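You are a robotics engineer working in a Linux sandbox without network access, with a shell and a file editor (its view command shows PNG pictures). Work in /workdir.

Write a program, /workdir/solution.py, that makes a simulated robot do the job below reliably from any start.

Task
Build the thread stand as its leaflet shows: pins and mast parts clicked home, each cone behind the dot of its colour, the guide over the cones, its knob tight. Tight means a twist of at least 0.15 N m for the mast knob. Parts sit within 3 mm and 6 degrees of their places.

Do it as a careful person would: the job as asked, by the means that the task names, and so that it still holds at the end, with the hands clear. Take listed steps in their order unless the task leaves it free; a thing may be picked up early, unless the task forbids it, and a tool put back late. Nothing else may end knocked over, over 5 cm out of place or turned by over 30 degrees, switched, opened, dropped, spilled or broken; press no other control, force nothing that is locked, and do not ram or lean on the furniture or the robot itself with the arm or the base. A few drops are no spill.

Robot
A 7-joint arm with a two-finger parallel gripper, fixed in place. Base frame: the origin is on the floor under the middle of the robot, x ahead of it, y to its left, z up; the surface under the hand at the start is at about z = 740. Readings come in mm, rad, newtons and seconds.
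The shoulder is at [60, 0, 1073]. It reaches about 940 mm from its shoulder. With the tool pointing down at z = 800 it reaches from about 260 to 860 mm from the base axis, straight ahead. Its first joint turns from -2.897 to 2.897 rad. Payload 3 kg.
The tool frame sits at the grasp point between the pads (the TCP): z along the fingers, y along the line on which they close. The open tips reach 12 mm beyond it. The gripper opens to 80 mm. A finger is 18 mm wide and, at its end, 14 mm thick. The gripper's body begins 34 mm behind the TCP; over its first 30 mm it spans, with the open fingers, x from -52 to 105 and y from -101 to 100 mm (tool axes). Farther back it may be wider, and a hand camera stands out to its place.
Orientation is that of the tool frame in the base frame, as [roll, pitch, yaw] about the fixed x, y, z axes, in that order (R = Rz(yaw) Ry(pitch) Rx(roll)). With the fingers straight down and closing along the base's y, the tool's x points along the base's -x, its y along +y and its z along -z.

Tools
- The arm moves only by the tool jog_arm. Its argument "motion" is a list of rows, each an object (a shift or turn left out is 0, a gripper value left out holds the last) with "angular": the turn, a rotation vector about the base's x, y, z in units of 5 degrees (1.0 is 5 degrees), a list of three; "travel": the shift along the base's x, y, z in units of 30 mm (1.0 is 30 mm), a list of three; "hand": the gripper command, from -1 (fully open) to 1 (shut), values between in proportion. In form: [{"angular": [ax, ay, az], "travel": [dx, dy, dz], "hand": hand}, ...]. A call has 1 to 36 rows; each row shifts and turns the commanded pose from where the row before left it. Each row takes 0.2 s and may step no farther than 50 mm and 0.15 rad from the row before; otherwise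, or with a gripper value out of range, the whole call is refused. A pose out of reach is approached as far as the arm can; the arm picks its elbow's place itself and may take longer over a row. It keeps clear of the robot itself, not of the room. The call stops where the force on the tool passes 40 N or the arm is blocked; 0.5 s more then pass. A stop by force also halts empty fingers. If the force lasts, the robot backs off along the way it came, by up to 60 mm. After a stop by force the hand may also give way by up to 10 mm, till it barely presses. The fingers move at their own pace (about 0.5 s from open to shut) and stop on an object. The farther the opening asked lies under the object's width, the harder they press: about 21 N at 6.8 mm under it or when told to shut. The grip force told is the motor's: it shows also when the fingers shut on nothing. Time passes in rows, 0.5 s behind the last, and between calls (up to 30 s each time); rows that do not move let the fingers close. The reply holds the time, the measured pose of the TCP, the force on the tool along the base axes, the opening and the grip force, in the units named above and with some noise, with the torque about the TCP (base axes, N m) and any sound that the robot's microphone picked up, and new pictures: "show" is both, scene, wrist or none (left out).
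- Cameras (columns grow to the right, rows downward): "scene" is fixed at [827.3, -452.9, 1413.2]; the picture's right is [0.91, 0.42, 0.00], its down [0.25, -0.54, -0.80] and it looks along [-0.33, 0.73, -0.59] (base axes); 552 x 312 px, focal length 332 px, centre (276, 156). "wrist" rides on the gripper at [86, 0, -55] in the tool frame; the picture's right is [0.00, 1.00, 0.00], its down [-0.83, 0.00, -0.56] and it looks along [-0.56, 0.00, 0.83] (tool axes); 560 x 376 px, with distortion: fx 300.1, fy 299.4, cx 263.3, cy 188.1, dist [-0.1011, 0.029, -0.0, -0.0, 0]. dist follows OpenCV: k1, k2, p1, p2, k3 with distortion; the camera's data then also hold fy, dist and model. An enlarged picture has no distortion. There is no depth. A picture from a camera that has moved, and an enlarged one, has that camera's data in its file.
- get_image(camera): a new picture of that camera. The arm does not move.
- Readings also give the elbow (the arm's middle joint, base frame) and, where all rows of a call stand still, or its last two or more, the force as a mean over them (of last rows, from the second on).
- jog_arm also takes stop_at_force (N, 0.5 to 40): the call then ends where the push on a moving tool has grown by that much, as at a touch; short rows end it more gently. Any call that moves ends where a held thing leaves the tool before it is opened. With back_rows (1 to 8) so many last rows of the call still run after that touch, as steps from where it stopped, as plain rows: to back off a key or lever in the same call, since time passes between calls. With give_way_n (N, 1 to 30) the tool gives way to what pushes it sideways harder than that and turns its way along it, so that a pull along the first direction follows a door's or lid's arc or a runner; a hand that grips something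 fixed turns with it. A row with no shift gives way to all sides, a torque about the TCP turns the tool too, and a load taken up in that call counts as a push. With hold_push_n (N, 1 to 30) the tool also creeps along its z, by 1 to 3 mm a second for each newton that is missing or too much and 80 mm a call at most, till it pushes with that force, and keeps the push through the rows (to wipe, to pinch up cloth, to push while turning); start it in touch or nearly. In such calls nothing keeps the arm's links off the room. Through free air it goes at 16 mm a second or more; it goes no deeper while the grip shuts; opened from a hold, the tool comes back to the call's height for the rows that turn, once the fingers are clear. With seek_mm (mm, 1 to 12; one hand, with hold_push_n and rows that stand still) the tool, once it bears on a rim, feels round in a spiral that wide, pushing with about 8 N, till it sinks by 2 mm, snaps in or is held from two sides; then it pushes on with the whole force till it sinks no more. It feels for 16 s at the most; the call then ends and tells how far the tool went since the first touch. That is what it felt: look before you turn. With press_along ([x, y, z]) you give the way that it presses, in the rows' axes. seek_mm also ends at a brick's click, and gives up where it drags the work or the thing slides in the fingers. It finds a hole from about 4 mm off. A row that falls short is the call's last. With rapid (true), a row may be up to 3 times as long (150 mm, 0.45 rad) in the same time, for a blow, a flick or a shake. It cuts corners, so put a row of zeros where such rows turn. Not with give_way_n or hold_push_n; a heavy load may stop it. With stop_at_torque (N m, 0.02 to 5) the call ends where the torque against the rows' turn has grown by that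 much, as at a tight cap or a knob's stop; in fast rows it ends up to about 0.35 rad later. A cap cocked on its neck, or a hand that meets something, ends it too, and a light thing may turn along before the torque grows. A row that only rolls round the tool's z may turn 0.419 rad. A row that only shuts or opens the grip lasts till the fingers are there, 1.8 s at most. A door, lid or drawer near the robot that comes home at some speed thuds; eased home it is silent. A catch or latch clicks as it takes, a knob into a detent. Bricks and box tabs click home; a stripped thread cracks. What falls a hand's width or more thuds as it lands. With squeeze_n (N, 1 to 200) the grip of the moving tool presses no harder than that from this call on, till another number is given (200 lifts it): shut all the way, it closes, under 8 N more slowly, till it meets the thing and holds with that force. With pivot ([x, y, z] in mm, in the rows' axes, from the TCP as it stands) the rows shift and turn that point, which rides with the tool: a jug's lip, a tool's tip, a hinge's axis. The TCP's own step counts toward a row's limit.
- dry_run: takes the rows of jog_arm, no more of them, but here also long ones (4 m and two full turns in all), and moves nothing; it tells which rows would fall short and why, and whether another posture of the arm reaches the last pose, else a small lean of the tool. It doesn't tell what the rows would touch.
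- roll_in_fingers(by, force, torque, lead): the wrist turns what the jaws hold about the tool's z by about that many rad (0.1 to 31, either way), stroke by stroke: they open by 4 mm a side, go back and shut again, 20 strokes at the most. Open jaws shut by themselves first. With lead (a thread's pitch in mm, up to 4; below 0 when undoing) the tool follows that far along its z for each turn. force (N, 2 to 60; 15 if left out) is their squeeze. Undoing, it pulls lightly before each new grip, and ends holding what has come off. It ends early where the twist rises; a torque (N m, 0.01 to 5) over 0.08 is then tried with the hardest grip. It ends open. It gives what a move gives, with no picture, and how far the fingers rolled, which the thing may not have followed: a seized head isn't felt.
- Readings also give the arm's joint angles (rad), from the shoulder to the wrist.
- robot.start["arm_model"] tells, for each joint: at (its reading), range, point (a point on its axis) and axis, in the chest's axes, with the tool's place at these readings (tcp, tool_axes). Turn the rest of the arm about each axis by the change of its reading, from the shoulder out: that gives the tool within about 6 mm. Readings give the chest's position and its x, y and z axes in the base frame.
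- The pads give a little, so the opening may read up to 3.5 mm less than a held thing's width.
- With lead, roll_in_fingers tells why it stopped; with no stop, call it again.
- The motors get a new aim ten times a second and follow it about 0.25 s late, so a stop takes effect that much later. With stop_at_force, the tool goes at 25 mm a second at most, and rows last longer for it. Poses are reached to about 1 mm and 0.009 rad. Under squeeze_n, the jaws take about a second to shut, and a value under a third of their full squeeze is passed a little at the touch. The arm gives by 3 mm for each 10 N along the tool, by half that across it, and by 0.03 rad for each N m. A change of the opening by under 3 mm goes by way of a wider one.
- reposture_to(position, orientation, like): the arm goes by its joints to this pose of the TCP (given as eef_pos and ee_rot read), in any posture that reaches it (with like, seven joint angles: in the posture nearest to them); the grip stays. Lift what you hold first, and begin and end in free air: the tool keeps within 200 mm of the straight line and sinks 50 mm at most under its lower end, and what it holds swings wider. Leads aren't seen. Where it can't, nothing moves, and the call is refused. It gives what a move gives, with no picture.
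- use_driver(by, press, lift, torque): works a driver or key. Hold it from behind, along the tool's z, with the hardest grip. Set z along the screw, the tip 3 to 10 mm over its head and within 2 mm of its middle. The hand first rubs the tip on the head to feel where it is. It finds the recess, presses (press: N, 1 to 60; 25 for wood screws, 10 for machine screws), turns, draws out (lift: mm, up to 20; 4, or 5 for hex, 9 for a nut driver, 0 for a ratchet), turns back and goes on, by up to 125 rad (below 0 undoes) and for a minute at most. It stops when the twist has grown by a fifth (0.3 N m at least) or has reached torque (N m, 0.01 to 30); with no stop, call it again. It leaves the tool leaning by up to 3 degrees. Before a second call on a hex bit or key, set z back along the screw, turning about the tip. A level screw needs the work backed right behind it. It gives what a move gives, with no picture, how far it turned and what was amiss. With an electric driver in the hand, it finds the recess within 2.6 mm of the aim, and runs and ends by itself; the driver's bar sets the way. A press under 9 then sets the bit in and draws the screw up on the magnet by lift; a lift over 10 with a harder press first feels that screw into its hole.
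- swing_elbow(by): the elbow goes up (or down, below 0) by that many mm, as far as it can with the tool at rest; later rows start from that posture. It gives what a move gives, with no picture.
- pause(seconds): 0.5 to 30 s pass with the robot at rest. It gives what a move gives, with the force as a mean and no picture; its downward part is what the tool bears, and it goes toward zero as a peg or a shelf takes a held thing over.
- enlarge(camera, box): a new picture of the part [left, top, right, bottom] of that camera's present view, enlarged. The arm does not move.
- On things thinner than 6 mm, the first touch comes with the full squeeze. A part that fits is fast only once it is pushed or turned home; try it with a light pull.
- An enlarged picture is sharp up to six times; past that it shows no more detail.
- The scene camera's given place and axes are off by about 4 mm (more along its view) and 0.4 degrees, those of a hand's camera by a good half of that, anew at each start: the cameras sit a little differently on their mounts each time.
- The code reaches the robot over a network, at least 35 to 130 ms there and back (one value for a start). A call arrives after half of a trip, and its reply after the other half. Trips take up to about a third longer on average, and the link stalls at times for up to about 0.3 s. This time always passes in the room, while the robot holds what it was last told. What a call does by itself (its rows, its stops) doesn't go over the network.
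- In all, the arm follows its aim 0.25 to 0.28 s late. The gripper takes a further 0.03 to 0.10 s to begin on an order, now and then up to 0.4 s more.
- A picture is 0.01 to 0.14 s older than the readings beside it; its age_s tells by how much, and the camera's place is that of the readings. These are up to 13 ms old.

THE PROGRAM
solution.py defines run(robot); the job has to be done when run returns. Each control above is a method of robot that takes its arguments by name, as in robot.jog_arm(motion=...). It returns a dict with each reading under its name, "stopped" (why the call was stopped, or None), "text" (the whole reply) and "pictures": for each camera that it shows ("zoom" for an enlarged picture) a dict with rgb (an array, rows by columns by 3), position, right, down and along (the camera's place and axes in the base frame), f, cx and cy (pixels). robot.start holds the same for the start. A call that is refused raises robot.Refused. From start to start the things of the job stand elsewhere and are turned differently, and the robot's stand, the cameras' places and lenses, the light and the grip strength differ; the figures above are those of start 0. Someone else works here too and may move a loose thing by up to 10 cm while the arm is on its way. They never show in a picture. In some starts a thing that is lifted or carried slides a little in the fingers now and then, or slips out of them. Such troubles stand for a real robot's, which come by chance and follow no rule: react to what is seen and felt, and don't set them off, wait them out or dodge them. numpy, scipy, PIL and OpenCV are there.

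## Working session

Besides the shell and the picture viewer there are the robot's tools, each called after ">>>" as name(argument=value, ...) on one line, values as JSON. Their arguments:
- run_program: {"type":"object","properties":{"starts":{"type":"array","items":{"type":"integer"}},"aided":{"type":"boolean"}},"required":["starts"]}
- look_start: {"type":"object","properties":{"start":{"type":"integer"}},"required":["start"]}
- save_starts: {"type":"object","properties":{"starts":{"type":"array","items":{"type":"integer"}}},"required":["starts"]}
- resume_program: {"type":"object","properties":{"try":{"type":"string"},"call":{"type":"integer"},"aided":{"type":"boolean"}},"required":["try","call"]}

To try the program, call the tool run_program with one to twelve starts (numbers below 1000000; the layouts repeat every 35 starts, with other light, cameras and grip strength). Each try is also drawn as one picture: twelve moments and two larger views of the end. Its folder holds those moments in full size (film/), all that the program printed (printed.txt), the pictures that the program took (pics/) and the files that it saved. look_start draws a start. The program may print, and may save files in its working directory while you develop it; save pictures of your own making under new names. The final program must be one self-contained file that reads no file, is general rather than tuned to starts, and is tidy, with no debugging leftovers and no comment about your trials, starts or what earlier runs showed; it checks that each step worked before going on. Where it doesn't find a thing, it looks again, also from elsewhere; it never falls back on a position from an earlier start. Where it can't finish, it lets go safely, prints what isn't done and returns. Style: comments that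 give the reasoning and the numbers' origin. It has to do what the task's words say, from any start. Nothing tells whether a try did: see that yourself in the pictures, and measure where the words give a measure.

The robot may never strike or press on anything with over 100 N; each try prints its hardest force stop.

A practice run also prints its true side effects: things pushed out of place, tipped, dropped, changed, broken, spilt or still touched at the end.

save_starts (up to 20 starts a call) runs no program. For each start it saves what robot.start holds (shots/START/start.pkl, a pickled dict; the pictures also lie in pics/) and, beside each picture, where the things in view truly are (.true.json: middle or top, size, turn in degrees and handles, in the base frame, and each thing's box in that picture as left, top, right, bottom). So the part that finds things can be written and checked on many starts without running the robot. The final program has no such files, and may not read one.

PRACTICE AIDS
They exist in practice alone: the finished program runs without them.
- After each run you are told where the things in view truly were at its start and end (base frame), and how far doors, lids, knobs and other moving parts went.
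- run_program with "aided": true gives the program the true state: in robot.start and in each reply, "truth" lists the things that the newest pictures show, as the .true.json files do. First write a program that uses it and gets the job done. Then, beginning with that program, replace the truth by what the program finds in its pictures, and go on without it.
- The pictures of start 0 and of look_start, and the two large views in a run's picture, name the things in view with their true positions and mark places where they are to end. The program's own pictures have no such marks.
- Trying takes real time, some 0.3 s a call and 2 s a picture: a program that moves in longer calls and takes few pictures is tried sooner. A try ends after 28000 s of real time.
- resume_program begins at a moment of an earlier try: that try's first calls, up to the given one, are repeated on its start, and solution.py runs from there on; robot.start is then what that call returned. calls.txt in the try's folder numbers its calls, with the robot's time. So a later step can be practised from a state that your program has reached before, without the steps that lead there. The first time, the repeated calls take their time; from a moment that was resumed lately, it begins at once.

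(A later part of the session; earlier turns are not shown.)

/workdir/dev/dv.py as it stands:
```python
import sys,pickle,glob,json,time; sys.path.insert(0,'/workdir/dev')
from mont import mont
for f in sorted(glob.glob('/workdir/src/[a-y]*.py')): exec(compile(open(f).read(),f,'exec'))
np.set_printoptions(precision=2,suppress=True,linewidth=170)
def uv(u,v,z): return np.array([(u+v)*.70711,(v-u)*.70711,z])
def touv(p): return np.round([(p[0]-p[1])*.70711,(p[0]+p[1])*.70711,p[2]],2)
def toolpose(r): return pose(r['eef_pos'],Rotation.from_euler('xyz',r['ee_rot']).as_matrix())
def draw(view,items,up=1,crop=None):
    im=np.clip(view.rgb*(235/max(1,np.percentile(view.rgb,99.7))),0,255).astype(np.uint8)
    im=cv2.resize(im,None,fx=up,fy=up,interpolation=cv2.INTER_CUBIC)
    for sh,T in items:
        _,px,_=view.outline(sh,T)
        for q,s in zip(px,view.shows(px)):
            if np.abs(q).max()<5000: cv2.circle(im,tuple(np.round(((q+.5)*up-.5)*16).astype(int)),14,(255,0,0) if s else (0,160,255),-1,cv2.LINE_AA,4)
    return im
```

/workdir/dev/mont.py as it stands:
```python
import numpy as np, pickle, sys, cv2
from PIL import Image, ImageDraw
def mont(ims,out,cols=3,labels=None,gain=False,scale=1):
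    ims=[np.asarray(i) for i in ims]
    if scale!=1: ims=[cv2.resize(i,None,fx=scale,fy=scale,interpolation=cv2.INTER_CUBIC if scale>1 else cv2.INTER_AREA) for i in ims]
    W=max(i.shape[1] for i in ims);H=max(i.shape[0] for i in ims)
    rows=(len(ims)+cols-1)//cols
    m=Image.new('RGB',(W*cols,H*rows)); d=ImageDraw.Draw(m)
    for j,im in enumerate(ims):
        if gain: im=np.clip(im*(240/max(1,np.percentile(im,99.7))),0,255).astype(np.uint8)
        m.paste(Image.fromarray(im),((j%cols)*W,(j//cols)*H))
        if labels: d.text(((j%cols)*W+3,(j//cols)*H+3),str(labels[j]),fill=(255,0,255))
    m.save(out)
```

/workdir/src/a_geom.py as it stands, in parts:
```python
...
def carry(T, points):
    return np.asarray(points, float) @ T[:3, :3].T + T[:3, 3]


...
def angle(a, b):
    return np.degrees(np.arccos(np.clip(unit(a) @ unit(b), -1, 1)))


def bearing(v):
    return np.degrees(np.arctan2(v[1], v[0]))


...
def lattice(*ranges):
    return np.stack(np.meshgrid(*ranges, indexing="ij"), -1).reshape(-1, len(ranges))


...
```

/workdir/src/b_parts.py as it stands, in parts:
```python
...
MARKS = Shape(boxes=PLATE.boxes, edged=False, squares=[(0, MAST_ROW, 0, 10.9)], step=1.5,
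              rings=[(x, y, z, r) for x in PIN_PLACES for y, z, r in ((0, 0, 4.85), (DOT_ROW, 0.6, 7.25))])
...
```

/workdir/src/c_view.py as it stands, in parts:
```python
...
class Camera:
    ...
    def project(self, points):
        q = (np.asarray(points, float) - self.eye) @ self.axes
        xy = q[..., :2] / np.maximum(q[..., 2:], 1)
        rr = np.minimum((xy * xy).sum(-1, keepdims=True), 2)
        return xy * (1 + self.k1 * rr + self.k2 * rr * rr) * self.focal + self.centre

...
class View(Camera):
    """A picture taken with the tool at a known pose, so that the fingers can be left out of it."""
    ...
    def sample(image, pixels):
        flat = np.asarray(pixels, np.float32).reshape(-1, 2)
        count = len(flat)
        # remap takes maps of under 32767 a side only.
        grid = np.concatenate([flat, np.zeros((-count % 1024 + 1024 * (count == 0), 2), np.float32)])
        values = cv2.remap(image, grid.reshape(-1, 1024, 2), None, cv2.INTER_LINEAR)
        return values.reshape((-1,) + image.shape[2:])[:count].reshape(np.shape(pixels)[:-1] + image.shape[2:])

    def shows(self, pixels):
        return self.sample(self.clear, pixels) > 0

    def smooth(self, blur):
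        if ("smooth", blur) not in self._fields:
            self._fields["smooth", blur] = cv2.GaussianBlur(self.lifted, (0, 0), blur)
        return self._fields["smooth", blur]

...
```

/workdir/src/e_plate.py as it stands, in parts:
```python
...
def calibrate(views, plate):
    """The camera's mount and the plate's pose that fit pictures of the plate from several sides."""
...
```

>>> run_program(starts=[2,4,5,7,9,10,11,13,15,16,17,19])

```text
start 2: the program ran to its end; ended at 50 s after 40 calls; force stops 0; side effects: none; picture: runs/011_start2/film.png
truly, at the start (base frame, mm): cone holder middle [586.0, 91.0, 766.0], turned -70.0 degrees; yellow thread cone middle [307.0, 601.0, 786.0], turned -45.0 degrees; spool cap middle [247.0, 765.0, 755.0], turned 22.0 degrees; cone holder middle [571.0, 257.0, 766.0], turned -71.0 degrees; green thread cone middle [303.0, 725.0, 786.0], turned -45.0 degrees; cone holder middle [726.0, 103.0, 763.0], turned 136.0 degrees; red thread cone middle [377.0, 670.0, 786.0], turned -66.0 degrees; spool cap middle [313.0, 334.0, 750.0], turned -78.0 degrees; cone holder middle [825.0, 189.0, 762.0], turned -19.0 degrees; blue thread cone middle [243.0, 665.0, 786.0], turned -45.0 degrees; spool cap middle [366.0, 768.0, 746.0], turned -158.0 degrees; thread guide middle [397.0, 359.0, 756.0], turned -45.0 degrees; spool pin middle [684.0, 363.0, 810.0], turned -45.0 degrees; spool pin middle [719.0, 328.0, 810.0], turned -45.0 degrees; spool pin middle [754.0, 292.0, 810.0], turned -45.0 degrees; spool pin middle [790.0, 257.0, 810.0], turned -45.0 degrees
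truly, at the end (base frame, mm): cone holder middle [586.0, 91.0, 766.0], turned -70.0 degrees; yellow thread cone middle [307.0, 601.0, 786.0], turned -45.0 degrees; cone holder middle [571.0, 257.0, 766.0], turned -71.0 degrees; cone holder middle [726.0, 103.0, 763.0], turned 136.0 degrees; red thread cone middle [377.0, 670.0, 786.0], turned -66.0 degrees; spool cap middle [313.0, 334.0, 750.0], turned -78.0 degrees; cone holder middle [825.0, 189.0, 762.0], turned -19.0 degrees; blue thread cone middle [243.0, 665.0, 786.0], turned -45.0 degrees; thread guide middle [397.0, 359.0, 756.0], turned -45.0 degrees; spool pin middle [684.0, 363.0, 810.0], turned -45.0 degrees; spool pin middle [719.0, 328.0, 810.0], turned -45.0 degrees; spool pin middle [754.0, 292.0, 810.0], turned -45.0 degrees; spool pin middle [790.0, 257.0, 810.0], turned -45.0 degrees; black mast middle [666.0, 289.0, 819.0], turned -45.0 degrees; mast extension middle [716.0, 239.0, 806.0], turned -45.0 degrees; mast knob middle [299.0, 496.0, 757.0], turned 110.0 degrees
mount [-2.2  -1.8   5.27 -0.31  0.01 -0.1 ] [489.46 450.43 772.48] -44.87 0.08

start 4: the program ran to its end; ended at 47 s after 40 calls; force stops 0; side effects: none; picture: runs/011_start4/film.png
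truly, at the start (base frame, mm): cone holder middle [897.0, -9.0, 757.0], turned -132.0 degrees; yellow thread cone middle [307.0, 389.0, 786.0], turned -45.0 degrees; spool cap middle [374.0, 551.0, 746.0], turned 145.0 degrees; cone holder middle [884.0, 201.0, 757.0], turned 129.0 degrees; green thread cone middle [303.0, 513.0, 786.0], turned -45.0 degrees; spool cap middle [500.0, 394.0, 751.0], turned 169.0 degrees; cone holder middle [596.0, -160.0, 763.0], turned 36.0 degrees; red thread cone middle [384.0, 439.0, 786.0], turned 156.0 degrees; spool cap middle [197.0, 361.0, 755.0], turned -62.0 degrees; cone holder middle [754.0, -30.0, 766.0], turned -41.0 degrees; blue thread cone middle [243.0, 453.0, 786.0], turned -45.0 degrees; thread guide middle [397.0, 147.0, 756.0], turned -45.0 degrees; spool pin middle [684.0, 151.0, 810.0], turned -45.0 degrees; spool pin middle [719.0, 115.0, 810.0], turned -45.0 degrees; spool pin middle [754.0, 80.0, 810.0], turned -45.0 degrees; spool pin middle [790.0, 45.0, 810.0], turned -45.0 degrees
truly, at the end (base frame, mm): cone holder middle [897.0, -9.0, 757.0], turned -132.0 degrees; yellow thread cone middle [307.0, 389.0, 786.0], turned -45.0 degrees; cone holder middle [884.0, 201.0, 757.0], turned 129.0 degrees; green thread cone middle [303.0, 513.0, 786.0], turned -45.0 degrees; spool cap middle [500.0, 394.0, 751.0], turned 169.0 degrees; cone holder middle [596.0, -160.0, 763.0], turned 36.0 degrees; red thread cone middle [384.0, 439.0, 786.0], turned 156.0 degrees; spool cap middle [197.0, 361.0, 755.0], turned -62.0 degrees; cone holder middle [754.0, -30.0, 766.0], turned -41.0 degrees; blue thread cone middle [243.0, 453.0, 786.0], turned -45.0 degrees; spool cap middle [85.0, 357.0, 751.0],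 turned -9.0 degrees; thread guide middle [397.0, 147.0, 756.0], turned -45.0 degrees; spool pin middle [684.0, 151.0, 810.0], turned -45.0 degrees; spool pin middle [719.0, 115.0, 810.0], turned -45.0 degrees; spool pin middle [754.0, 80.0, 810.0], turned -45.0 degrees; spool pin middle [790.0, 45.0, 810.0], turned -45.0 degrees
mount [-0.53 -1.64  2.09 -0.16  0.22 -0.04] [488.98 238.27 772.43] -44.98 0.11

start 5: the program ran to its end; ended at 47 s after 40 calls; force stops 0; side effects: none; picture: runs/011_start5/film.png
truly, at the start (base frame, mm): cone holder middle [803.0, -130.0, 757.0], turned 110.0 degrees; yellow thread cone middle [307.0, 389.0, 786.0], turned -45.0 degrees; cone holder middle [628.0, 27.0, 766.0], turned -157.0 degrees; green thread cone middle [317.0, 499.0, 786.0], turned 16.0 degrees; spool cap middle [477.0, 448.0, 746.0], turned -42.0 degrees; cone holder middle [697.0, -60.0, 766.0], turned 22.0 degrees; red thread cone middle [367.0, 449.0, 786.0], turned -45.0 degrees; spool cap middle [166.0, 435.0, 755.0], turned -70.0 degrees; cone holder middle [496.0, 21.0, 766.0], turned -7.0 degrees; blue thread cone middle [243.0, 453.0, 786.0], turned -45.0 degrees; spool cap middle [358.0, 71.0, 746.0], turned -77.0 degrees; thread guide middle [397.0, 147.0, 756.0], turned -45.0 degrees; spool pin middle [684.0, 151.0, 810.0], turned -45.0 degrees; spool pin middle [719.0, 115.0, 810.0], turned -45.0 degrees; spool pin middle [754.0, 80.0, 810.0], turned -45.0 degrees; spool pin middle [790.0, 45.0, 810.0], turned -45.0 degrees
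truly, at the end (base frame, mm): cone holder middle [803.0, -130.0, 757.0], turned 110.0 degrees; yellow thread cone middle [307.0, 389.0, 786.0], turned -45.0 degrees; cone holder middle [628.0, 27.0, 766.0], turned -157.0 degrees; green thread cone middle [317.0, 499.0, 786.0], turned 16.0 degrees; spool cap middle [477.0, 448.0, 746.0], turned -42.0 degrees; cone holder middle [697.0, -60.0, 766.0], turned 22.0 degrees; red thread cone middle [367.0, 449.0, 786.0], turned -45.0 degrees; spool cap middle [166.0, 435.0, 755.0], turned -70.0 degrees; cone holder middle [496.0, 21.0, 766.0], turned -7.0 degrees; blue thread cone middle [243.0, 453.0, 786.0], turned -45.0 degrees; spool cap middle [358.0, 71.0, 746.0], turned -77.0 degrees; thread guide middle [397.0, 147.0, 756.0], turned -45.0 degrees; spool pin middle [684.0, 151.0, 810.0], turned -45.0 degrees; spool pin middle [719.0, 115.0, 810.0], turned -45.0 degrees; spool pin middle [754.0, 80.0, 810.0], turned -45.0 degrees; spool pin middle [790.0, 45.0, 810.0], turned -45.0 degrees
mount [-0.05 -2.24  1.5  -0.22  0.18  0.15] [488.81 239.1  772.78] -44.99 0.14

start 7: the program ran to its end; ended at 48 s after 40 calls; force stops 0; side effects: none; picture: runs/011_start7/film.png
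truly, at the start (base frame, mm): cone holder middle [728.0, 89.0, 766.0], turned -165.0 degrees; yellow thread cone middle [307.0, 530.0, 786.0], turned -45.0 degrees; spool cap middle [38.0, 546.0, 746.0], turned 175.0 degrees; cone holder middle [592.0, -5.0, 765.0], turned -173.0 degrees; green thread cone middle [303.0, 654.0, 786.0], turned -45.0 degrees; spool cap middle [489.0, 541.0, 752.0], turned 102.0 degrees; cone holder middle [530.0, 77.0, 766.0], turned -91.0 degrees; red thread cone middle [367.0, 591.0, 786.0], turned -45.0 degrees; spool cap middle [141.0, 540.0, 755.0], turned -116.0 degrees; cone holder middle [695.0, 350.0, 762.0], turned -47.0 degrees; blue thread cone middle [230.0, 582.0, 786.0], turned -85.0 degrees; spool cap middle [218.0, 749.0, 746.0], turned -118.0 degrees; thread guide middle [397.0, 288.0, 756.0], turned -45.0 degrees; spool pin middle [684.0, 292.0, 810.0], turned -45.0 degrees; spool pin middle [719.0, 257.0, 810.0], turned -45.0 degrees; spool pin middle [754.0, 221.0, 810.0], turned -45.0 degrees
truly, at the end (base frame, mm): cone holder middle [728.0, 89.0, 766.0], turned -165.0 degrees; yellow thread cone middle [307.0, 530.0, 786.0], turned -45.0 degrees; spool cap middle [38.0, 546.0, 746.0], turned 175.0 degrees; cone holder middle [592.0, -5.0, 765.0], turned -173.0 degrees; green thread cone middle [303.0, 654.0, 786.0], turned -45.0 degrees; spool cap middle [489.0, 541.0, 752.0], turned 102.0 degrees; cone holder middle [530.0, 77.0, 766.0], turned -91.0 degrees; red thread cone middle [367.0, 591.0, 786.0], turned -45.0 degrees; spool cap middle [141.0, 540.0, 755.0], turned -116.0 degrees; cone holder middle [695.0, 350.0, 762.0], turned -47.0 degrees; blue thread cone middle [230.0, 582.0, 786.0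], turned -85.0 degrees; thread guide middle [397.0, 288.0, 756.0], turned -45.0 degrees; spool pin middle [684.0, 292.0, 810.0], turned -45.0 degrees; spool pin middle [719.0, 257.0, 810.0], turned -45.0 degrees; spool pin middle [754.0, 221.0, 810.0], turned -45.0 degrees; spool pin middle [790.0, 186.0, 810.0], turned -45.0 degrees
mount [-2.34 -0.64 -5.08 -0.08  0.03 -0.01] [489.04 380.02 772.59] -44.91 0.16

start 9: the program ran to its end; ended at 45 s after 40 calls; force stops 0; side effects: none; picture: runs/011_start9/film.png
truly, at the start (base frame, mm): cone holder middle [444.0, 52.0, 766.0], turned -44.0 degrees; yellow thread cone middle [283.0, 431.0, 786.0], turned -42.0 degrees; spool cap middle [158.0, 251.0, 746.0], turned -175.0 degrees; cone holder middle [727.0, 217.0, 757.0], turned -18.0 degrees; green thread cone middle [278.0, 557.0, 786.0], turned -7.0 degrees; spool cap middle [185.0, 578.0, 753.0], turned -80.0 degrees; cone holder middle [598.0, -27.0, 766.0], turned -104.0 degrees; red thread cone middle [332.0, 484.0, 786.0], turned -45.0 degrees; spool cap middle [243.0, 632.0, 753.0], turned 99.0 degrees; cone holder middle [621.0, -120.0, 766.0], turned 31.0 degrees; blue thread cone middle [216.0, 500.0, 786.0], turned -9.0 degrees; spool cap middle [106.0, 485.0, 755.0], turned -82.0 degrees; thread guide middle [362.0, 182.0, 756.0], turned -45.0 degrees; spool pin middle [648.0, 186.0, 810.0], turned -45.0 degrees; spool pin middle [684.0, 151.0, 810.0], turned -45.0 degrees; spool pin middle [719.0, 115.0, 810.0], turned -45.0 degrees
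truly, at the end (base frame, mm): cone holder middle [444.0, 52.0, 766.0], turned -44.0 degrees; yellow thread cone middle [283.0, 431.0, 786.0], turned -42.0 degrees; spool cap middle [158.0, 251.0, 746.0], turned -175.0 degrees; cone holder middle [727.0, 217.0, 757.0], turned -18.0 degrees; green thread cone middle [278.0, 557.0, 786.0], turned -7.0 degrees; cone holder middle [598.0, -27.0, 766.0], turned -104.0 degrees; red thread cone middle [332.0, 484.0, 786.0], turned -45.0 degrees; cone holder middle [621.0, -120.0, 766.0], turned 31.0 degrees; blue thread cone middle [216.0, 500.0, 786.0], turned -9.0 degrees; spool cap middle [106.0, 485.0, 755.0], turned -82.0 degrees; thread guide middle [362.0, 182.0, 756.0], turned -45.0 degrees; spool pin middle [648.0, 186.0, 810.0], turned -45.0 degrees; spool pin middle [684.0, 151.0, 810.0], turned -45.0 degrees; spool pin middle [719.0, 115.0, 810.0], turned -45.0 degrees; spool pin middle [754.0, 80.0, 810.0], turned -45.0 degrees; black mast middle [631.0, 112.0, 819.0], turned -45.0 degrees
mount [-0.18 -0.39 -1.27  0.09  0.04  0.03] [453.43 273.47 772.35] -44.78 0.03

start 10: the program ran to its end; ended at 52 s after 40 calls; force stops 0; side effects: none; picture: runs/011_start10/film.png
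truly, at the start (base frame, mm): cone holder middle [636.0, 279.0, 766.0], turned -45.0 degrees; yellow thread cone middle [330.0, 630.0, 786.0], turned 58.0 degrees; spool cap middle [134.0, 660.0, 755.0], turned 172.0 degrees; cone holder middle [801.0, 202.0, 766.0], turned -48.0 degrees; green thread cone middle [339.0, 760.0, 786.0], turned -45.0 degrees; cone holder middle [578.0, 142.0, 763.0], turned 6.0 degrees; red thread cone middle [409.0, 686.0, 786.0], turned 69.0 degrees; spool cap middle [220.0, 620.0, 755.0], turned -115.0 degrees; cone holder middle [641.0, 76.0, 763.0], turned 91.0 degrees; blue thread cone middle [279.0, 700.0, 786.0], turned -45.0 degrees; spool cap middle [302.0, 416.0, 751.0], turned -144.0 degrees; thread guide middle [461.0, 350.0, 756.0], turned -29.0 degrees; spool pin middle [719.0, 398.0, 810.0], turned -45.0 degrees; spool pin middle [754.0, 363.0, 810.0], turned -45.0 degrees; spool pin middle [790.0, 327.0, 810.0], turned -45.0 degrees; spool pin middle [825.0, 292.0, 810.0], turned -45.0 degrees
truly, at the end (base frame, mm): cone holder middle [636.0, 279.0, 766.0], turned -45.0 degrees; yellow thread cone middle [330.0, 630.0, 786.0], turned 58.0 degrees; spool cap middle [134.0, 660.0, 755.0], turned 172.0 degrees; cone holder middle [801.0, 202.0, 766.0], turned -48.0 degrees; green thread cone middle [339.0, 760.0, 786.0], turned -45.0 degrees; spool cap middle [200.0, 744.0, 751.0], turned -33.0 degrees; cone holder middle [578.0, 142.0, 763.0], turned 6.0 degrees; red thread cone middle [409.0, 686.0, 786.0], turned 69.0 degrees; spool cap middle [220.0, 620.0, 755.0], turned -115.0 degrees; cone holder middle [641.0, 76.0, 763.0], turned 91.0 degrees; blue thread cone middle [279.0, 700.0, 786.0], turned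 -45.0 degrees; spool cap middle [302.0, 416.0, 751.0], turned -144.0 degrees; thread guide middle [461.0, 350.0, 756.0], turned -29.0 degrees; spool pin middle [719.0, 398.0, 810.0], turned -45.0 degrees; spool pin middle [754.0, 363.0, 810.0], turned -45.0 degrees; spool pin middle [790.0, 327.0, 810.0], turned -45.0 degrees
mount [ 0.15 -2.52  3.83 -0.21 -0.14 -0.42] [524.3  486.01 772.42] -44.46 0.06

start 11: the program ran to its end; ended at 47 s after 40 calls; force stops 0; side effects: none; picture: runs/011_start11/film.png
truly, at the start (base frame, mm): cone holder middle [669.0, -537.0, 757.0], turned -77.0 degrees; yellow thread cone middle [642.0, 158.0, 786.0], turned -90.0 degrees; spool cap middle [458.0, 220.0, 750.0], turned -13.0 degrees; cone holder middle [816.0, -345.0, 757.0], turned 164.0 degrees; green thread cone middle [727.0, 248.0, 786.0], turned -90.0 degrees; spool cap middle [456.0, 4.0, 746.0], turned -12.0 degrees; cone holder middle [523.0, -243.0, 766.0], turned -152.0 degrees; red thread cone middle [727.0, 158.0, 786.0], turned -90.0 degrees; spool cap middle [852.0, 356.0, 746.0], turned 158.0 degrees; cone holder middle [559.0, -492.0, 763.0], turned 157.0 degrees; blue thread cone middle [656.0, 267.0, 786.0], turned 158.0 degrees; spool cap middle [515.0, 270.0, 755.0], turned -134.0 degrees; thread guide middle [534.0, -77.0, 756.0], turned -90.0 degrees; spool pin middle [740.0, -277.0, 810.0], turned -90.0 degrees; spool pin middle [740.0, -327.0, 810.0], turned -90.0 degrees; spool pin middle [740.0, -377.0, 810.0], turned -90.0 degrees
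truly, at the end (base frame, mm): cone holder middle [669.0, -537.0, 757.0], turned -77.0 degrees; yellow thread cone middle [642.0, 158.0, 786.0], turned -90.0 degrees; spool cap middle [458.0, 220.0, 750.0], turned -13.0 degrees; cone holder middle [816.0, -345.0, 757.0], turned 164.0 degrees; green thread cone middle [727.0, 248.0, 786.0], turned -90.0 degrees; spool cap middle [456.0, 4.0, 746.0], turned -12.0 degrees; cone holder middle [523.0, -243.0, 766.0], turned -152.0 degrees; red thread cone middle [727.0, 158.0, 786.0], turned -90.0 degrees; spool cap middle [852.0, 356.0, 746.0], turned 158.0 degrees; cone holder middle [559.0, -492.0, 763.0], turned 157.0 degrees; blue thread cone middle [656.0, 267.0, 786.0], turned 158.0 degrees; spool cap middle [515.0, 270.0, 755.0], turned -134.0 degrees; thread guide middle [534.0, -77.0, 756.0], turned -90.0 degrees; spool pin middle [740.0, -277.0, 810.0], turned -90.0 degrees; spool pin middle [740.0, -327.0, 810.0], turned -90.0 degrees; spool pin middle [740.0, -377.0, 810.0], turned -90.0 degrees
mount [-0.23 -2.12  5.05 -0.11 -0.23  0.09] [664.57 -77.06 772.42] -89.98 0.16

start 13: the program ran to its end; ended at 41 s after 40 calls; force stops 0; side effects: none; picture: runs/011_start13/film.png
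truly, at the start (base frame, mm): cone holder middle [857.0, 181.0, 757.0], turned 64.0 degrees; yellow thread cone middle [271.0, 495.0, 786.0], turned -45.0 degrees; cone holder middle [818.0, 83.0, 757.0], turned -14.0 degrees; green thread cone middle [278.0, 617.0, 786.0], turned -157.0 degrees; cone holder middle [437.0, 70.0, 763.0], turned -89.0 degrees; red thread cone middle [332.0, 555.0, 786.0], turned -45.0 degrees; spool cap middle [400.0, 701.0, 746.0], turned 123.0 degrees; cone holder middle [542.0, 20.0, 766.0], turned -51.0 degrees; blue thread cone middle [230.0, 553.0, 786.0], turned 171.0 degrees; spool cap middle [58.0, 453.0, 751.0], turned -158.0 degrees; thread guide middle [362.0, 253.0, 756.0], turned -45.0 degrees; spool pin middle [648.0, 257.0, 810.0], turned -45.0 degrees; spool pin middle [684.0, 221.0, 810.0], turned -45.0 degrees; spool pin middle [719.0, 186.0, 810.0], turned -45.0 degrees; spool pin middle [754.0, 151.0, 810.0], turned -45.0 degrees; black mast middle [631.0, 183.0, 819.0], turned -45.0 degrees
truly, at the end (base frame, mm): cone holder middle [857.0, 181.0, 757.0], turned 64.0 degrees; cone holder middle [818.0, 83.0, 757.0], turned -14.0 degrees; green thread cone middle [278.0, 617.0, 786.0], turned -157.0 degrees; cone holder middle [437.0, 70.0, 763.0], turned -89.0 degrees; red thread cone middle [332.0, 555.0, 786.0], turned -45.0 degrees; spool cap middle [400.0, 701.0, 746.0], turned 123.0 degrees; cone holder middle [542.0, 20.0, 766.0], turned -51.0 degrees; spool cap middle [58.0, 453.0, 751.0], turned -158.0 degrees; thread guide middle [362.0, 253.0, 756.0], turned -45.0 degrees; spool pin middle [648.0, 257.0, 810.0], turned -45.0 degrees; spool pin middle [684.0, 221.0, 810.0], turned -45.0 degrees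; spool pin middle [719.0, 186.0, 810.0], turned -45.0 degrees; spool pin middle [754.0, 151.0, 810.0], turned -45.0 degrees; black mast middle [631.0, 183.0, 819.0], turned -45.0 degrees; mast extension middle [680.0, 133.0, 806.0], turned -45.0 degrees; mast knob middle [250.0, 409.0, 757.0], turned 105.0 degrees
mount [ 2.48  0.63 -2.15 -0.04 -0.13 -0.  ] [453.85 345.32 772.64] -45.0 0.05

start 15: the program ran to its end; ended at 51 s after 40 calls; force stops 0; side effects: none; picture: runs/011_start15/film.png
truly, at the start (base frame, mm): cone holder middle [736.0, 91.0, 766.0], turned 22.0 degrees; yellow thread cone middle [413.0, 495.0, 786.0], turned -45.0 degrees; spool cap middle [271.0, 592.0, 753.0], turned 12.0 degrees; cone holder middle [743.0, -78.0, 764.0], turned 4.0 degrees; green thread cone middle [409.0, 619.0, 786.0], turned -45.0 degrees; spool cap middle [291.0, 410.0, 755.0], turned 172.0 degrees; cone holder middle [688.0, 4.0, 766.0], turned -139.0 degrees; red thread cone middle [462.0, 541.0, 786.0], turned 143.0 degrees; spool cap middle [387.0, 270.0, 752.0], turned -158.0 degrees; cone holder middle [851.0, 53.0, 766.0], turned 67.0 degrees; blue thread cone middle [352.0, 533.0, 786.0], turned 123.0 degrees; spool cap middle [184.0, 504.0, 754.0], turned 46.0 degrees; thread guide middle [503.0, 253.0, 756.0], turned -45.0 degrees; spool pin middle [790.0, 257.0, 810.0], turned -45.0 degrees; spool pin middle [825.0, 221.0, 810.0], turned -45.0 degrees; spool pin middle [861.0, 186.0, 810.0], turned -45.0 degrees
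truly, at the end (base frame, mm): cone holder middle [736.0, 91.0, 766.0], turned 22.0 degrees; yellow thread cone middle [413.0, 495.0, 786.0], turned -45.0 degrees; spool cap middle [271.0, 592.0, 753.0], turned 12.0 degrees; cone holder middle [743.0, -78.0, 764.0], turned 4.0 degrees; green thread cone middle [409.0, 619.0, 786.0], turned -45.0 degrees; spool cap middle [291.0, 410.0, 755.0], turned 172.0 degrees; cone holder middle [688.0, 4.0, 766.0], turned -139.0 degrees; red thread cone middle [462.0, 541.0, 786.0], turned 143.0 degrees; spool cap middle [387.0, 270.0, 752.0], turned -158.0 degrees; cone holder middle [851.0, 53.0, 766.0], turned 67.0 degrees; blue thread cone middle [352.0, 533.0, 786.0], turned 123.0 degrees; spool cap middle [184.0, 504.0, 754.0], turned 46.0 degrees; thread guide middle [503.0, 253.0, 756.0], turned -45.0 degrees; spool pin middle [790.0, 257.0, 810.0], turned -45.0 degrees; spool pin middle [825.0, 221.0, 810.0], turned -45.0 degrees; spool pin middle [861.0, 186.0, 810.0], turned -45.0 degrees
mount [ 1.55 -1.81  2.86 -0.05  0.12 -0.14] [594.54 345.1  772.38] -44.95 0.16

start 16: the program ran to its end; ended at 44 s after 40 calls; force stops 0; side effects: none; picture: runs/011_start16/film.png
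truly, at the start (base frame, mm): cone holder middle [464.0, -618.0, 766.0], turned 78.0 degrees; yellow thread cone middle [492.0, 8.0, 786.0], turned -90.0 degrees; spool cap middle [498.0, 249.0, 746.0], turned -122.0 degrees; cone holder middle [741.0, -497.0, 757.0], turned 121.0 degrees; green thread cone middle [577.0, 98.0, 786.0], turned -90.0 degrees; spool cap middle [635.0, -249.0, 751.0], turned -169.0 degrees; cone holder middle [328.0, -429.0, 766.0], turned -65.0 degrees; red thread cone middle [585.0, -9.0, 786.0], turned -64.0 degrees; spool cap middle [308.0, -201.0, 751.0], turned -6.0 degrees; cone holder middle [544.0, -699.0, 757.0], turned 20.0 degrees; blue thread cone middle [504.0, 115.0, 786.0], turned -162.0 degrees; spool cap middle [315.0, -261.0, 752.0], turned 162.0 degrees; thread guide middle [384.0, -227.0, 756.0], turned -90.0 degrees; spool pin middle [590.0, -427.0, 810.0], turned -90.0 degrees; spool pin middle [590.0, -477.0, 810.0], turned -90.0 degrees; spool pin middle [590.0, -527.0, 810.0], turned -90.0 degrees
truly, at the end (base frame, mm): cone holder middle [464.0, -618.0, 766.0], turned 78.0 degrees; yellow thread cone middle [492.0, 8.0, 786.0], turned -90.0 degrees; spool cap middle [498.0, 249.0, 746.0], turned -122.0 degrees; cone holder middle [741.0, -497.0, 757.0], turned 121.0 degrees; green thread cone middle [577.0, 98.0, 786.0], turned -90.0 degrees; spool cap middle [635.0, -249.0, 751.0], turned -169.0 degrees; cone holder middle [328.0, -429.0, 766.0], turned -65.0 degrees; red thread cone middle [585.0, -9.0, 786.0], turned -64.0 degrees; spool cap middle [308.0, -201.0, 751.0], turned -6.0 degrees; cone holder middle [544.0, -699.0, 757.0], turned 20.0 degrees; blue thread cone middle [504.0, 115.0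, 786.0], turned -162.0 degrees; spool cap middle [315.0, -261.0, 752.0], turned 162.0 degrees; thread guide middle [384.0, -227.0, 756.0], turned -90.0 degrees; spool pin middle [590.0, -427.0, 810.0], turned -90.0 degrees; spool pin middle [590.0, -477.0, 810.0], turned -90.0 degrees; spool pin middle [590.0, -527.0, 810.0], turned -90.0 degrees
mount [-0.77  0.27  8.41 -0.23 -0.12  0.03] [ 514.23 -226.94  772.51] -90.18 0.04

start 17: the program ran to its end; ended at 48 s after 40 calls; force stops 0; side effects: none; picture: runs/011_start17/film.png
truly, at the start (base frame, mm): cone holder middle [701.0, -7.0, 766.0], turned 94.0 degrees; yellow thread cone middle [377.0, 530.0, 786.0], turned -45.0 degrees; spool cap middle [189.0, 583.0, 753.0], turned 70.0 degrees; cone holder middle [677.0, 195.0, 766.0], turned 107.0 degrees; green thread cone middle [381.0, 670.0, 786.0], turned -96.0 degrees; spool cap middle [625.0, 475.0, 753.0], turned 23.0 degrees; cone holder middle [735.0, 93.0, 766.0], turned -35.0 degrees; red thread cone middle [438.0, 591.0, 786.0], turned -45.0 degrees; spool cap middle [369.0, 382.0, 755.0], turned -119.0 degrees; cone holder middle [948.0, 89.0, 757.0], turned 2.0 degrees; blue thread cone middle [298.0, 623.0, 786.0], turned 78.0 degrees; spool cap middle [149.0, 530.0, 755.0], turned -71.0 degrees; thread guide middle [461.0, 244.0, 756.0], turned 167.0 degrees; spool pin middle [754.0, 292.0, 810.0], turned -45.0 degrees; spool pin middle [790.0, 257.0, 810.0], turned -45.0 degrees; spool pin middle [825.0, 221.0, 810.0], turned -45.0 degrees
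truly, at the end (base frame, mm): cone holder middle [701.0, -7.0, 766.0], turned 94.0 degrees; yellow thread cone middle [377.0, 530.0, 786.0], turned -45.0 degrees; spool cap middle [189.0, 583.0, 753.0], turned 70.0 degrees; cone holder middle [677.0, 195.0, 766.0], turned 107.0 degrees; green thread cone middle [381.0, 670.0, 786.0], turned -96.0 degrees; spool cap middle [625.0, 475.0, 753.0], turned 23.0 degrees; cone holder middle [735.0, 93.0, 766.0], turned -35.0 degrees; red thread cone middle [438.0, 591.0, 786.0], turned -45.0 degrees; spool cap middle [369.0, 382.0, 755.0], turned -119.0 degrees; cone holder middle [948.0, 89.0, 757.0], turned 2.0 degrees; blue thread cone middle [298.0, 623.0, 786.0], turned 78.0 degrees; spool cap middle [149.0, 530.0, 755.0], turned -71.0 degrees; thread guide middle [461.0, 244.0, 756.0], turned 167.0 degrees; spool pin middle [754.0, 292.0, 810.0], turned -45.0 degrees; spool pin middle [790.0, 257.0, 810.0], turned -45.0 degrees; spool pin middle [825.0, 221.0, 810.0], turned -45.0 degrees
mount [ 2.61 -3.   -1.84  0.01 -0.04  0.05] [559.3  381.38 772.39] -45.07 0.13

start 19: the program ran to its end; ended at 46 s after 40 calls; force stops 0; side effects: none; picture: runs/011_start19/film.png
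truly, at the start (base frame, mm): cone holder middle [791.0, -21.0, 766.0], turned -60.0 degrees; yellow thread cone middle [378.0, 460.0, 786.0], turned -45.0 degrees; cone holder middle [885.0, 222.0, 757.0], turned -171.0 degrees; green thread cone middle [374.0, 583.0, 786.0], turned -45.0 degrees; spool cap middle [581.0, 465.0, 746.0], turned 0.0 degrees; cone holder middle [648.0, 75.0, 766.0], turned -60.0 degrees; red thread cone middle [438.0, 520.0, 786.0], turned -45.0 degrees; spool cap middle [288.0, 448.0, 755.0], turned -111.0 degrees; cone holder middle [732.0, 38.0, 766.0], turned -74.0 degrees; blue thread cone middle [314.0, 523.0, 786.0], turned -45.0 degrees; spool cap middle [152.0, 479.0, 752.0], turned -159.0 degrees; thread guide middle [481.0, 175.0, 756.0], turned 121.0 degrees; spool pin middle [754.0, 221.0, 810.0], turned -45.0 degrees; spool pin middle [790.0, 186.0, 810.0], turned -45.0 degrees; spool pin middle [825.0, 151.0, 810.0], turned -45.0 degrees; spool pin middle [861.0, 115.0, 810.0], turned -45.0 degrees
truly, at the end (base frame, mm): cone holder middle [791.0, -21.0, 766.0], turned -60.0 degrees; yellow thread cone middle [378.0, 460.0, 786.0], turned -45.0 degrees; cone holder middle [885.0, 222.0, 757.0], turned -171.0 degrees; spool cap middle [581.0, 465.0, 746.0], turned 0.0 degrees; cone holder middle [648.0, 75.0, 766.0], turned -60.0 degrees; red thread cone middle [438.0, 520.0, 786.0], turned -45.0 degrees; spool cap middle [288.0, 448.0, 755.0], turned -111.0 degrees; cone holder middle [732.0, 38.0, 766.0], turned -74.0 degrees; blue thread cone middle [314.0, 523.0, 786.0], turned -45.0 degrees; spool cap middle [152.0, 479.0, 752.0], turned -159.0 degrees; thread guide middle [481.0, 175.0, 756.0], turned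 121.0 degrees; spool pin middle [754.0, 221.0, 810.0], turned -45.0 degrees; spool pin middle [790.0, 186.0, 810.0], turned -45.0 degrees; spool pin middle [825.0, 151.0, 810.0], turned -45.0 degrees; spool pin middle [861.0, 115.0, 810.0], turned -45.0 degrees; black mast middle [737.0, 147.0, 819.0], turned -45.0 degrees
mount [-2.65 -0.03  5.32 -0.13  0.25 -0.23] [559.11 310.17 772.55] -44.81 0.25
```

```bash
cd /workdir; cat >> dev/dv.py <<'E'
def load(run):
    L=pickle.load(open(f'/workdir/runs/{run}/log.pkl','rb'))
    return L,{t:[View(p,L['mount'],T,o) for tag,p,T,o in L['log'] if tag==t] for t in ('first','cal','survey')}
STARTS=(2,4,5,7,9,10,11,13,15,16,17,19)
E
cat > /tmp/b.py <<'E'
exec(open('/workdir/dev/dv.py').read())
for s in STARTS:
    L,V=load(f'011_start{s}'); P=L['plate']
    extra=[v for v in V['survey']+V['first'] if v.shows(v.project(carry(P,MARKS.creases[:,:3]))).mean()>.8]
    m,Q=calibrate(V['cal']+extra,P)
    print(s,len(extra),m*[1,1,1,57,57,57],Q[:3,3],round(bearing(Q[:3,0]),2),round(angle(Q[:3,2],Z),2))
L,V=load('011_start17')
mont([v.rgb for v in V['survey']],'pics/a.png',3)
E
python3 /tmp/b.py
```

```text
2 4 [-1.3  -1.23  5.76 -0.16 -0.16 -0.05] [489.45 450.49 772.07] -44.98 0.05
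4 4 [-0.55 -0.88  2.29  0.01  0.21 -0.05] [489.1  238.24 772.04] -44.97 0.07
5 4 [-0.71 -1.66  1.73 -0.07  0.28  0.14] [488.95 238.96 772.41] -44.93 0.02
7 4 [-1.72  0.01 -4.94  0.06 -0.08 -0.02] [489.   380.09 772.3 ] -44.95 0.1
9 4 [ 0.12 -0.28 -1.56  0.14 -0.01  0.19] [453.29 273.37 772.19] -44.97 0.02
10 5 [ 0.95 -2.16  3.8  -0.14 -0.27  0.1 ] [524.19 486.12 772.39] -44.97 0.08
11 5 [-0.81 -1.36  5.31  0.09 -0.12  0.08] [664.53 -77.08 771.97] -89.94 0.05
13 4 [ 1.92  1.57 -1.66  0.17 -0.03 -0.05] [453.97 345.31 772.21] -44.91 0.12
15 5 [ 2.24 -1.24  2.77  0.06 -0.   -0.13] [594.53 345.25 772.2 ] -44.99 0.13
16 5 [-1.49  1.04  8.7  -0.05  0.03 -0.08] [ 514.25 -226.86  772.2 ] -90.01 0.06
17 4 [ 2.22 -2.79 -1.82  0.07  0.05 -0.02] [559.21 381.41 772.23] -44.98 0.1
19 4 [-1.06  0.51  5.32 -0.03 -0.07 -0.21] [559.22 310.16 772.39] -44.95 0.06
```

View /workdir/pics/a.png

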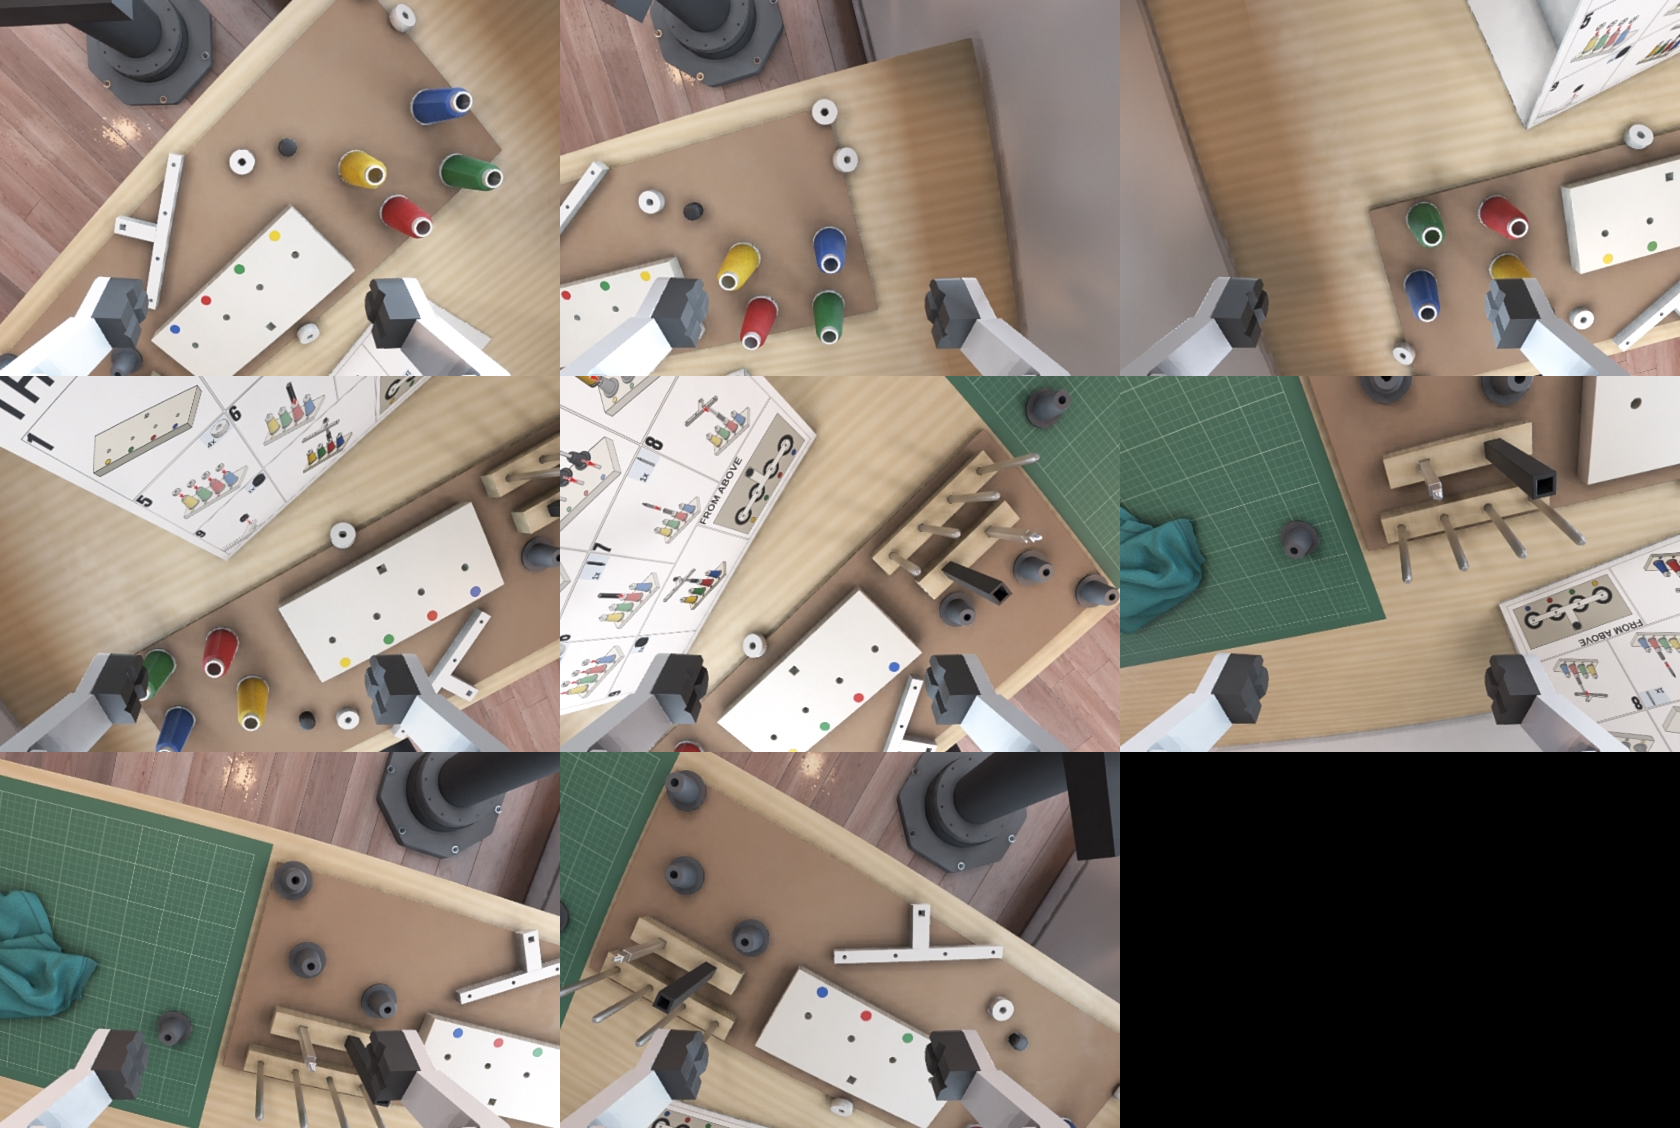

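```bash
cd /workdir; cat >> dev/dv.py <<'E'
def truth(s):
    out={}
    for f in glob.glob(f'/workdir/shots/{s%35}/pics/*.true.json'):
        for t in json.load(open(f))['things']: out[(t['name'],tuple(t['centre']))]=t
    return list(out.values())
E
cat > /tmp/b.py <<'E'
exec(open('/workdir/dev/dv.py').read())
import matplotlib; matplotlib.use('Agg'); import matplotlib.pyplot as plt
D={}
for s in STARTS:
    L,V=load(f'011_start{s}'); P=L['plate']
    def col(v,p):
        px=v.project(p); ok=v.shows(px); return v.sample(v.smooth(1.0)-v.lifted[0,0]+v.rgb[0,0],px)[ok]
    white=np.median(np.vstack([col(v,carry(P,lattice(np.arange(-120,121,20),[25],[0]))) for v in V['survey']]),0)
    print(s,white,end=' ')
    def add(n,c):
        l=np.log((c+3)/(white+3)); D.setdefault(n,[]).append(np.c_[l.mean(1),l[:,0]-l[:,2],2*l[:,1]-l[:,0]-l[:,2]])
    for v in V['survey']:
        for t in truth(s):
            c=np.array(t['centre']); n=t['name']
            if 'holder' in n: add('holder',col(v,c+[[12,0,-8],[-12,0,-8],[0,12,-8],[0,-12,-8]]))
            elif 'cap' in n: add('cap',col(v,c+[[10,0,5],[-10,0,5],[0,10,5],[0,-10,5]]))
            elif 'thread cone' in n: add(n.split()[0],col(v,c+[[0,0,-20],[0,0,-26]]))
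            elif 'knob' in n: add('knob',col(v,c+[[0,0,0],[0,0,4]]))
            elif 'black' in n: add('mast',col(v,c+[[0,0,0],[0,0,30]]))
            elif 'pin' in n: add('pin',col(v,c+[[0,0,0],[0,0,30]]))
        add('board',col(v,carry(P,[[-150,-60,-23],[160,-20,-23],[0,-65,-23],[380,-30,-23],[-200,90,-23],[270,42,-23]])))
        add('wood',col(v,carry(P,[[-530,-60,-32],[-500,100,-32],[0,120,-32],[350,200,-32],[0,-215,-32]])))
        add('mat',col(v,carry(P,[[530,-60,-32],[520,160,-32],[500,-160,-32]])))
fig,ax=plt.subplots(1,2,figsize=(16,8))
C=dict(holder='k',cap='m',yellow='gold',green='lime',red='r',blue='b',knob='gray',mast='navy',pin='c',board='brown',wood='orange',mat='darkgreen')
for n,d in D.items():
    d=np.vstack(d); ax[0].plot(d[:,1],d[:,2],'.',ms=3,color=C[n],label=n); ax[1].plot(d[:,1],d[:,0],'.',ms=3,color=C[n])
ax[0].legend(markerscale=4); ax[0].grid(); ax[1].grid(); plt.tight_layout(); plt.savefig('pics/a.png')
E
python3 /tmp/b.py
```

```text
Traceback (most recent call last):
  File "/tmp/b.py", line 2, in <module>
    import matplotlib; matplotlib.use('Agg'); import matplotlib.pyplot as plt
    ^^^^^^^^^^^^^^^^^
ModuleNotFoundError: No module named 'matplotlib'
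```

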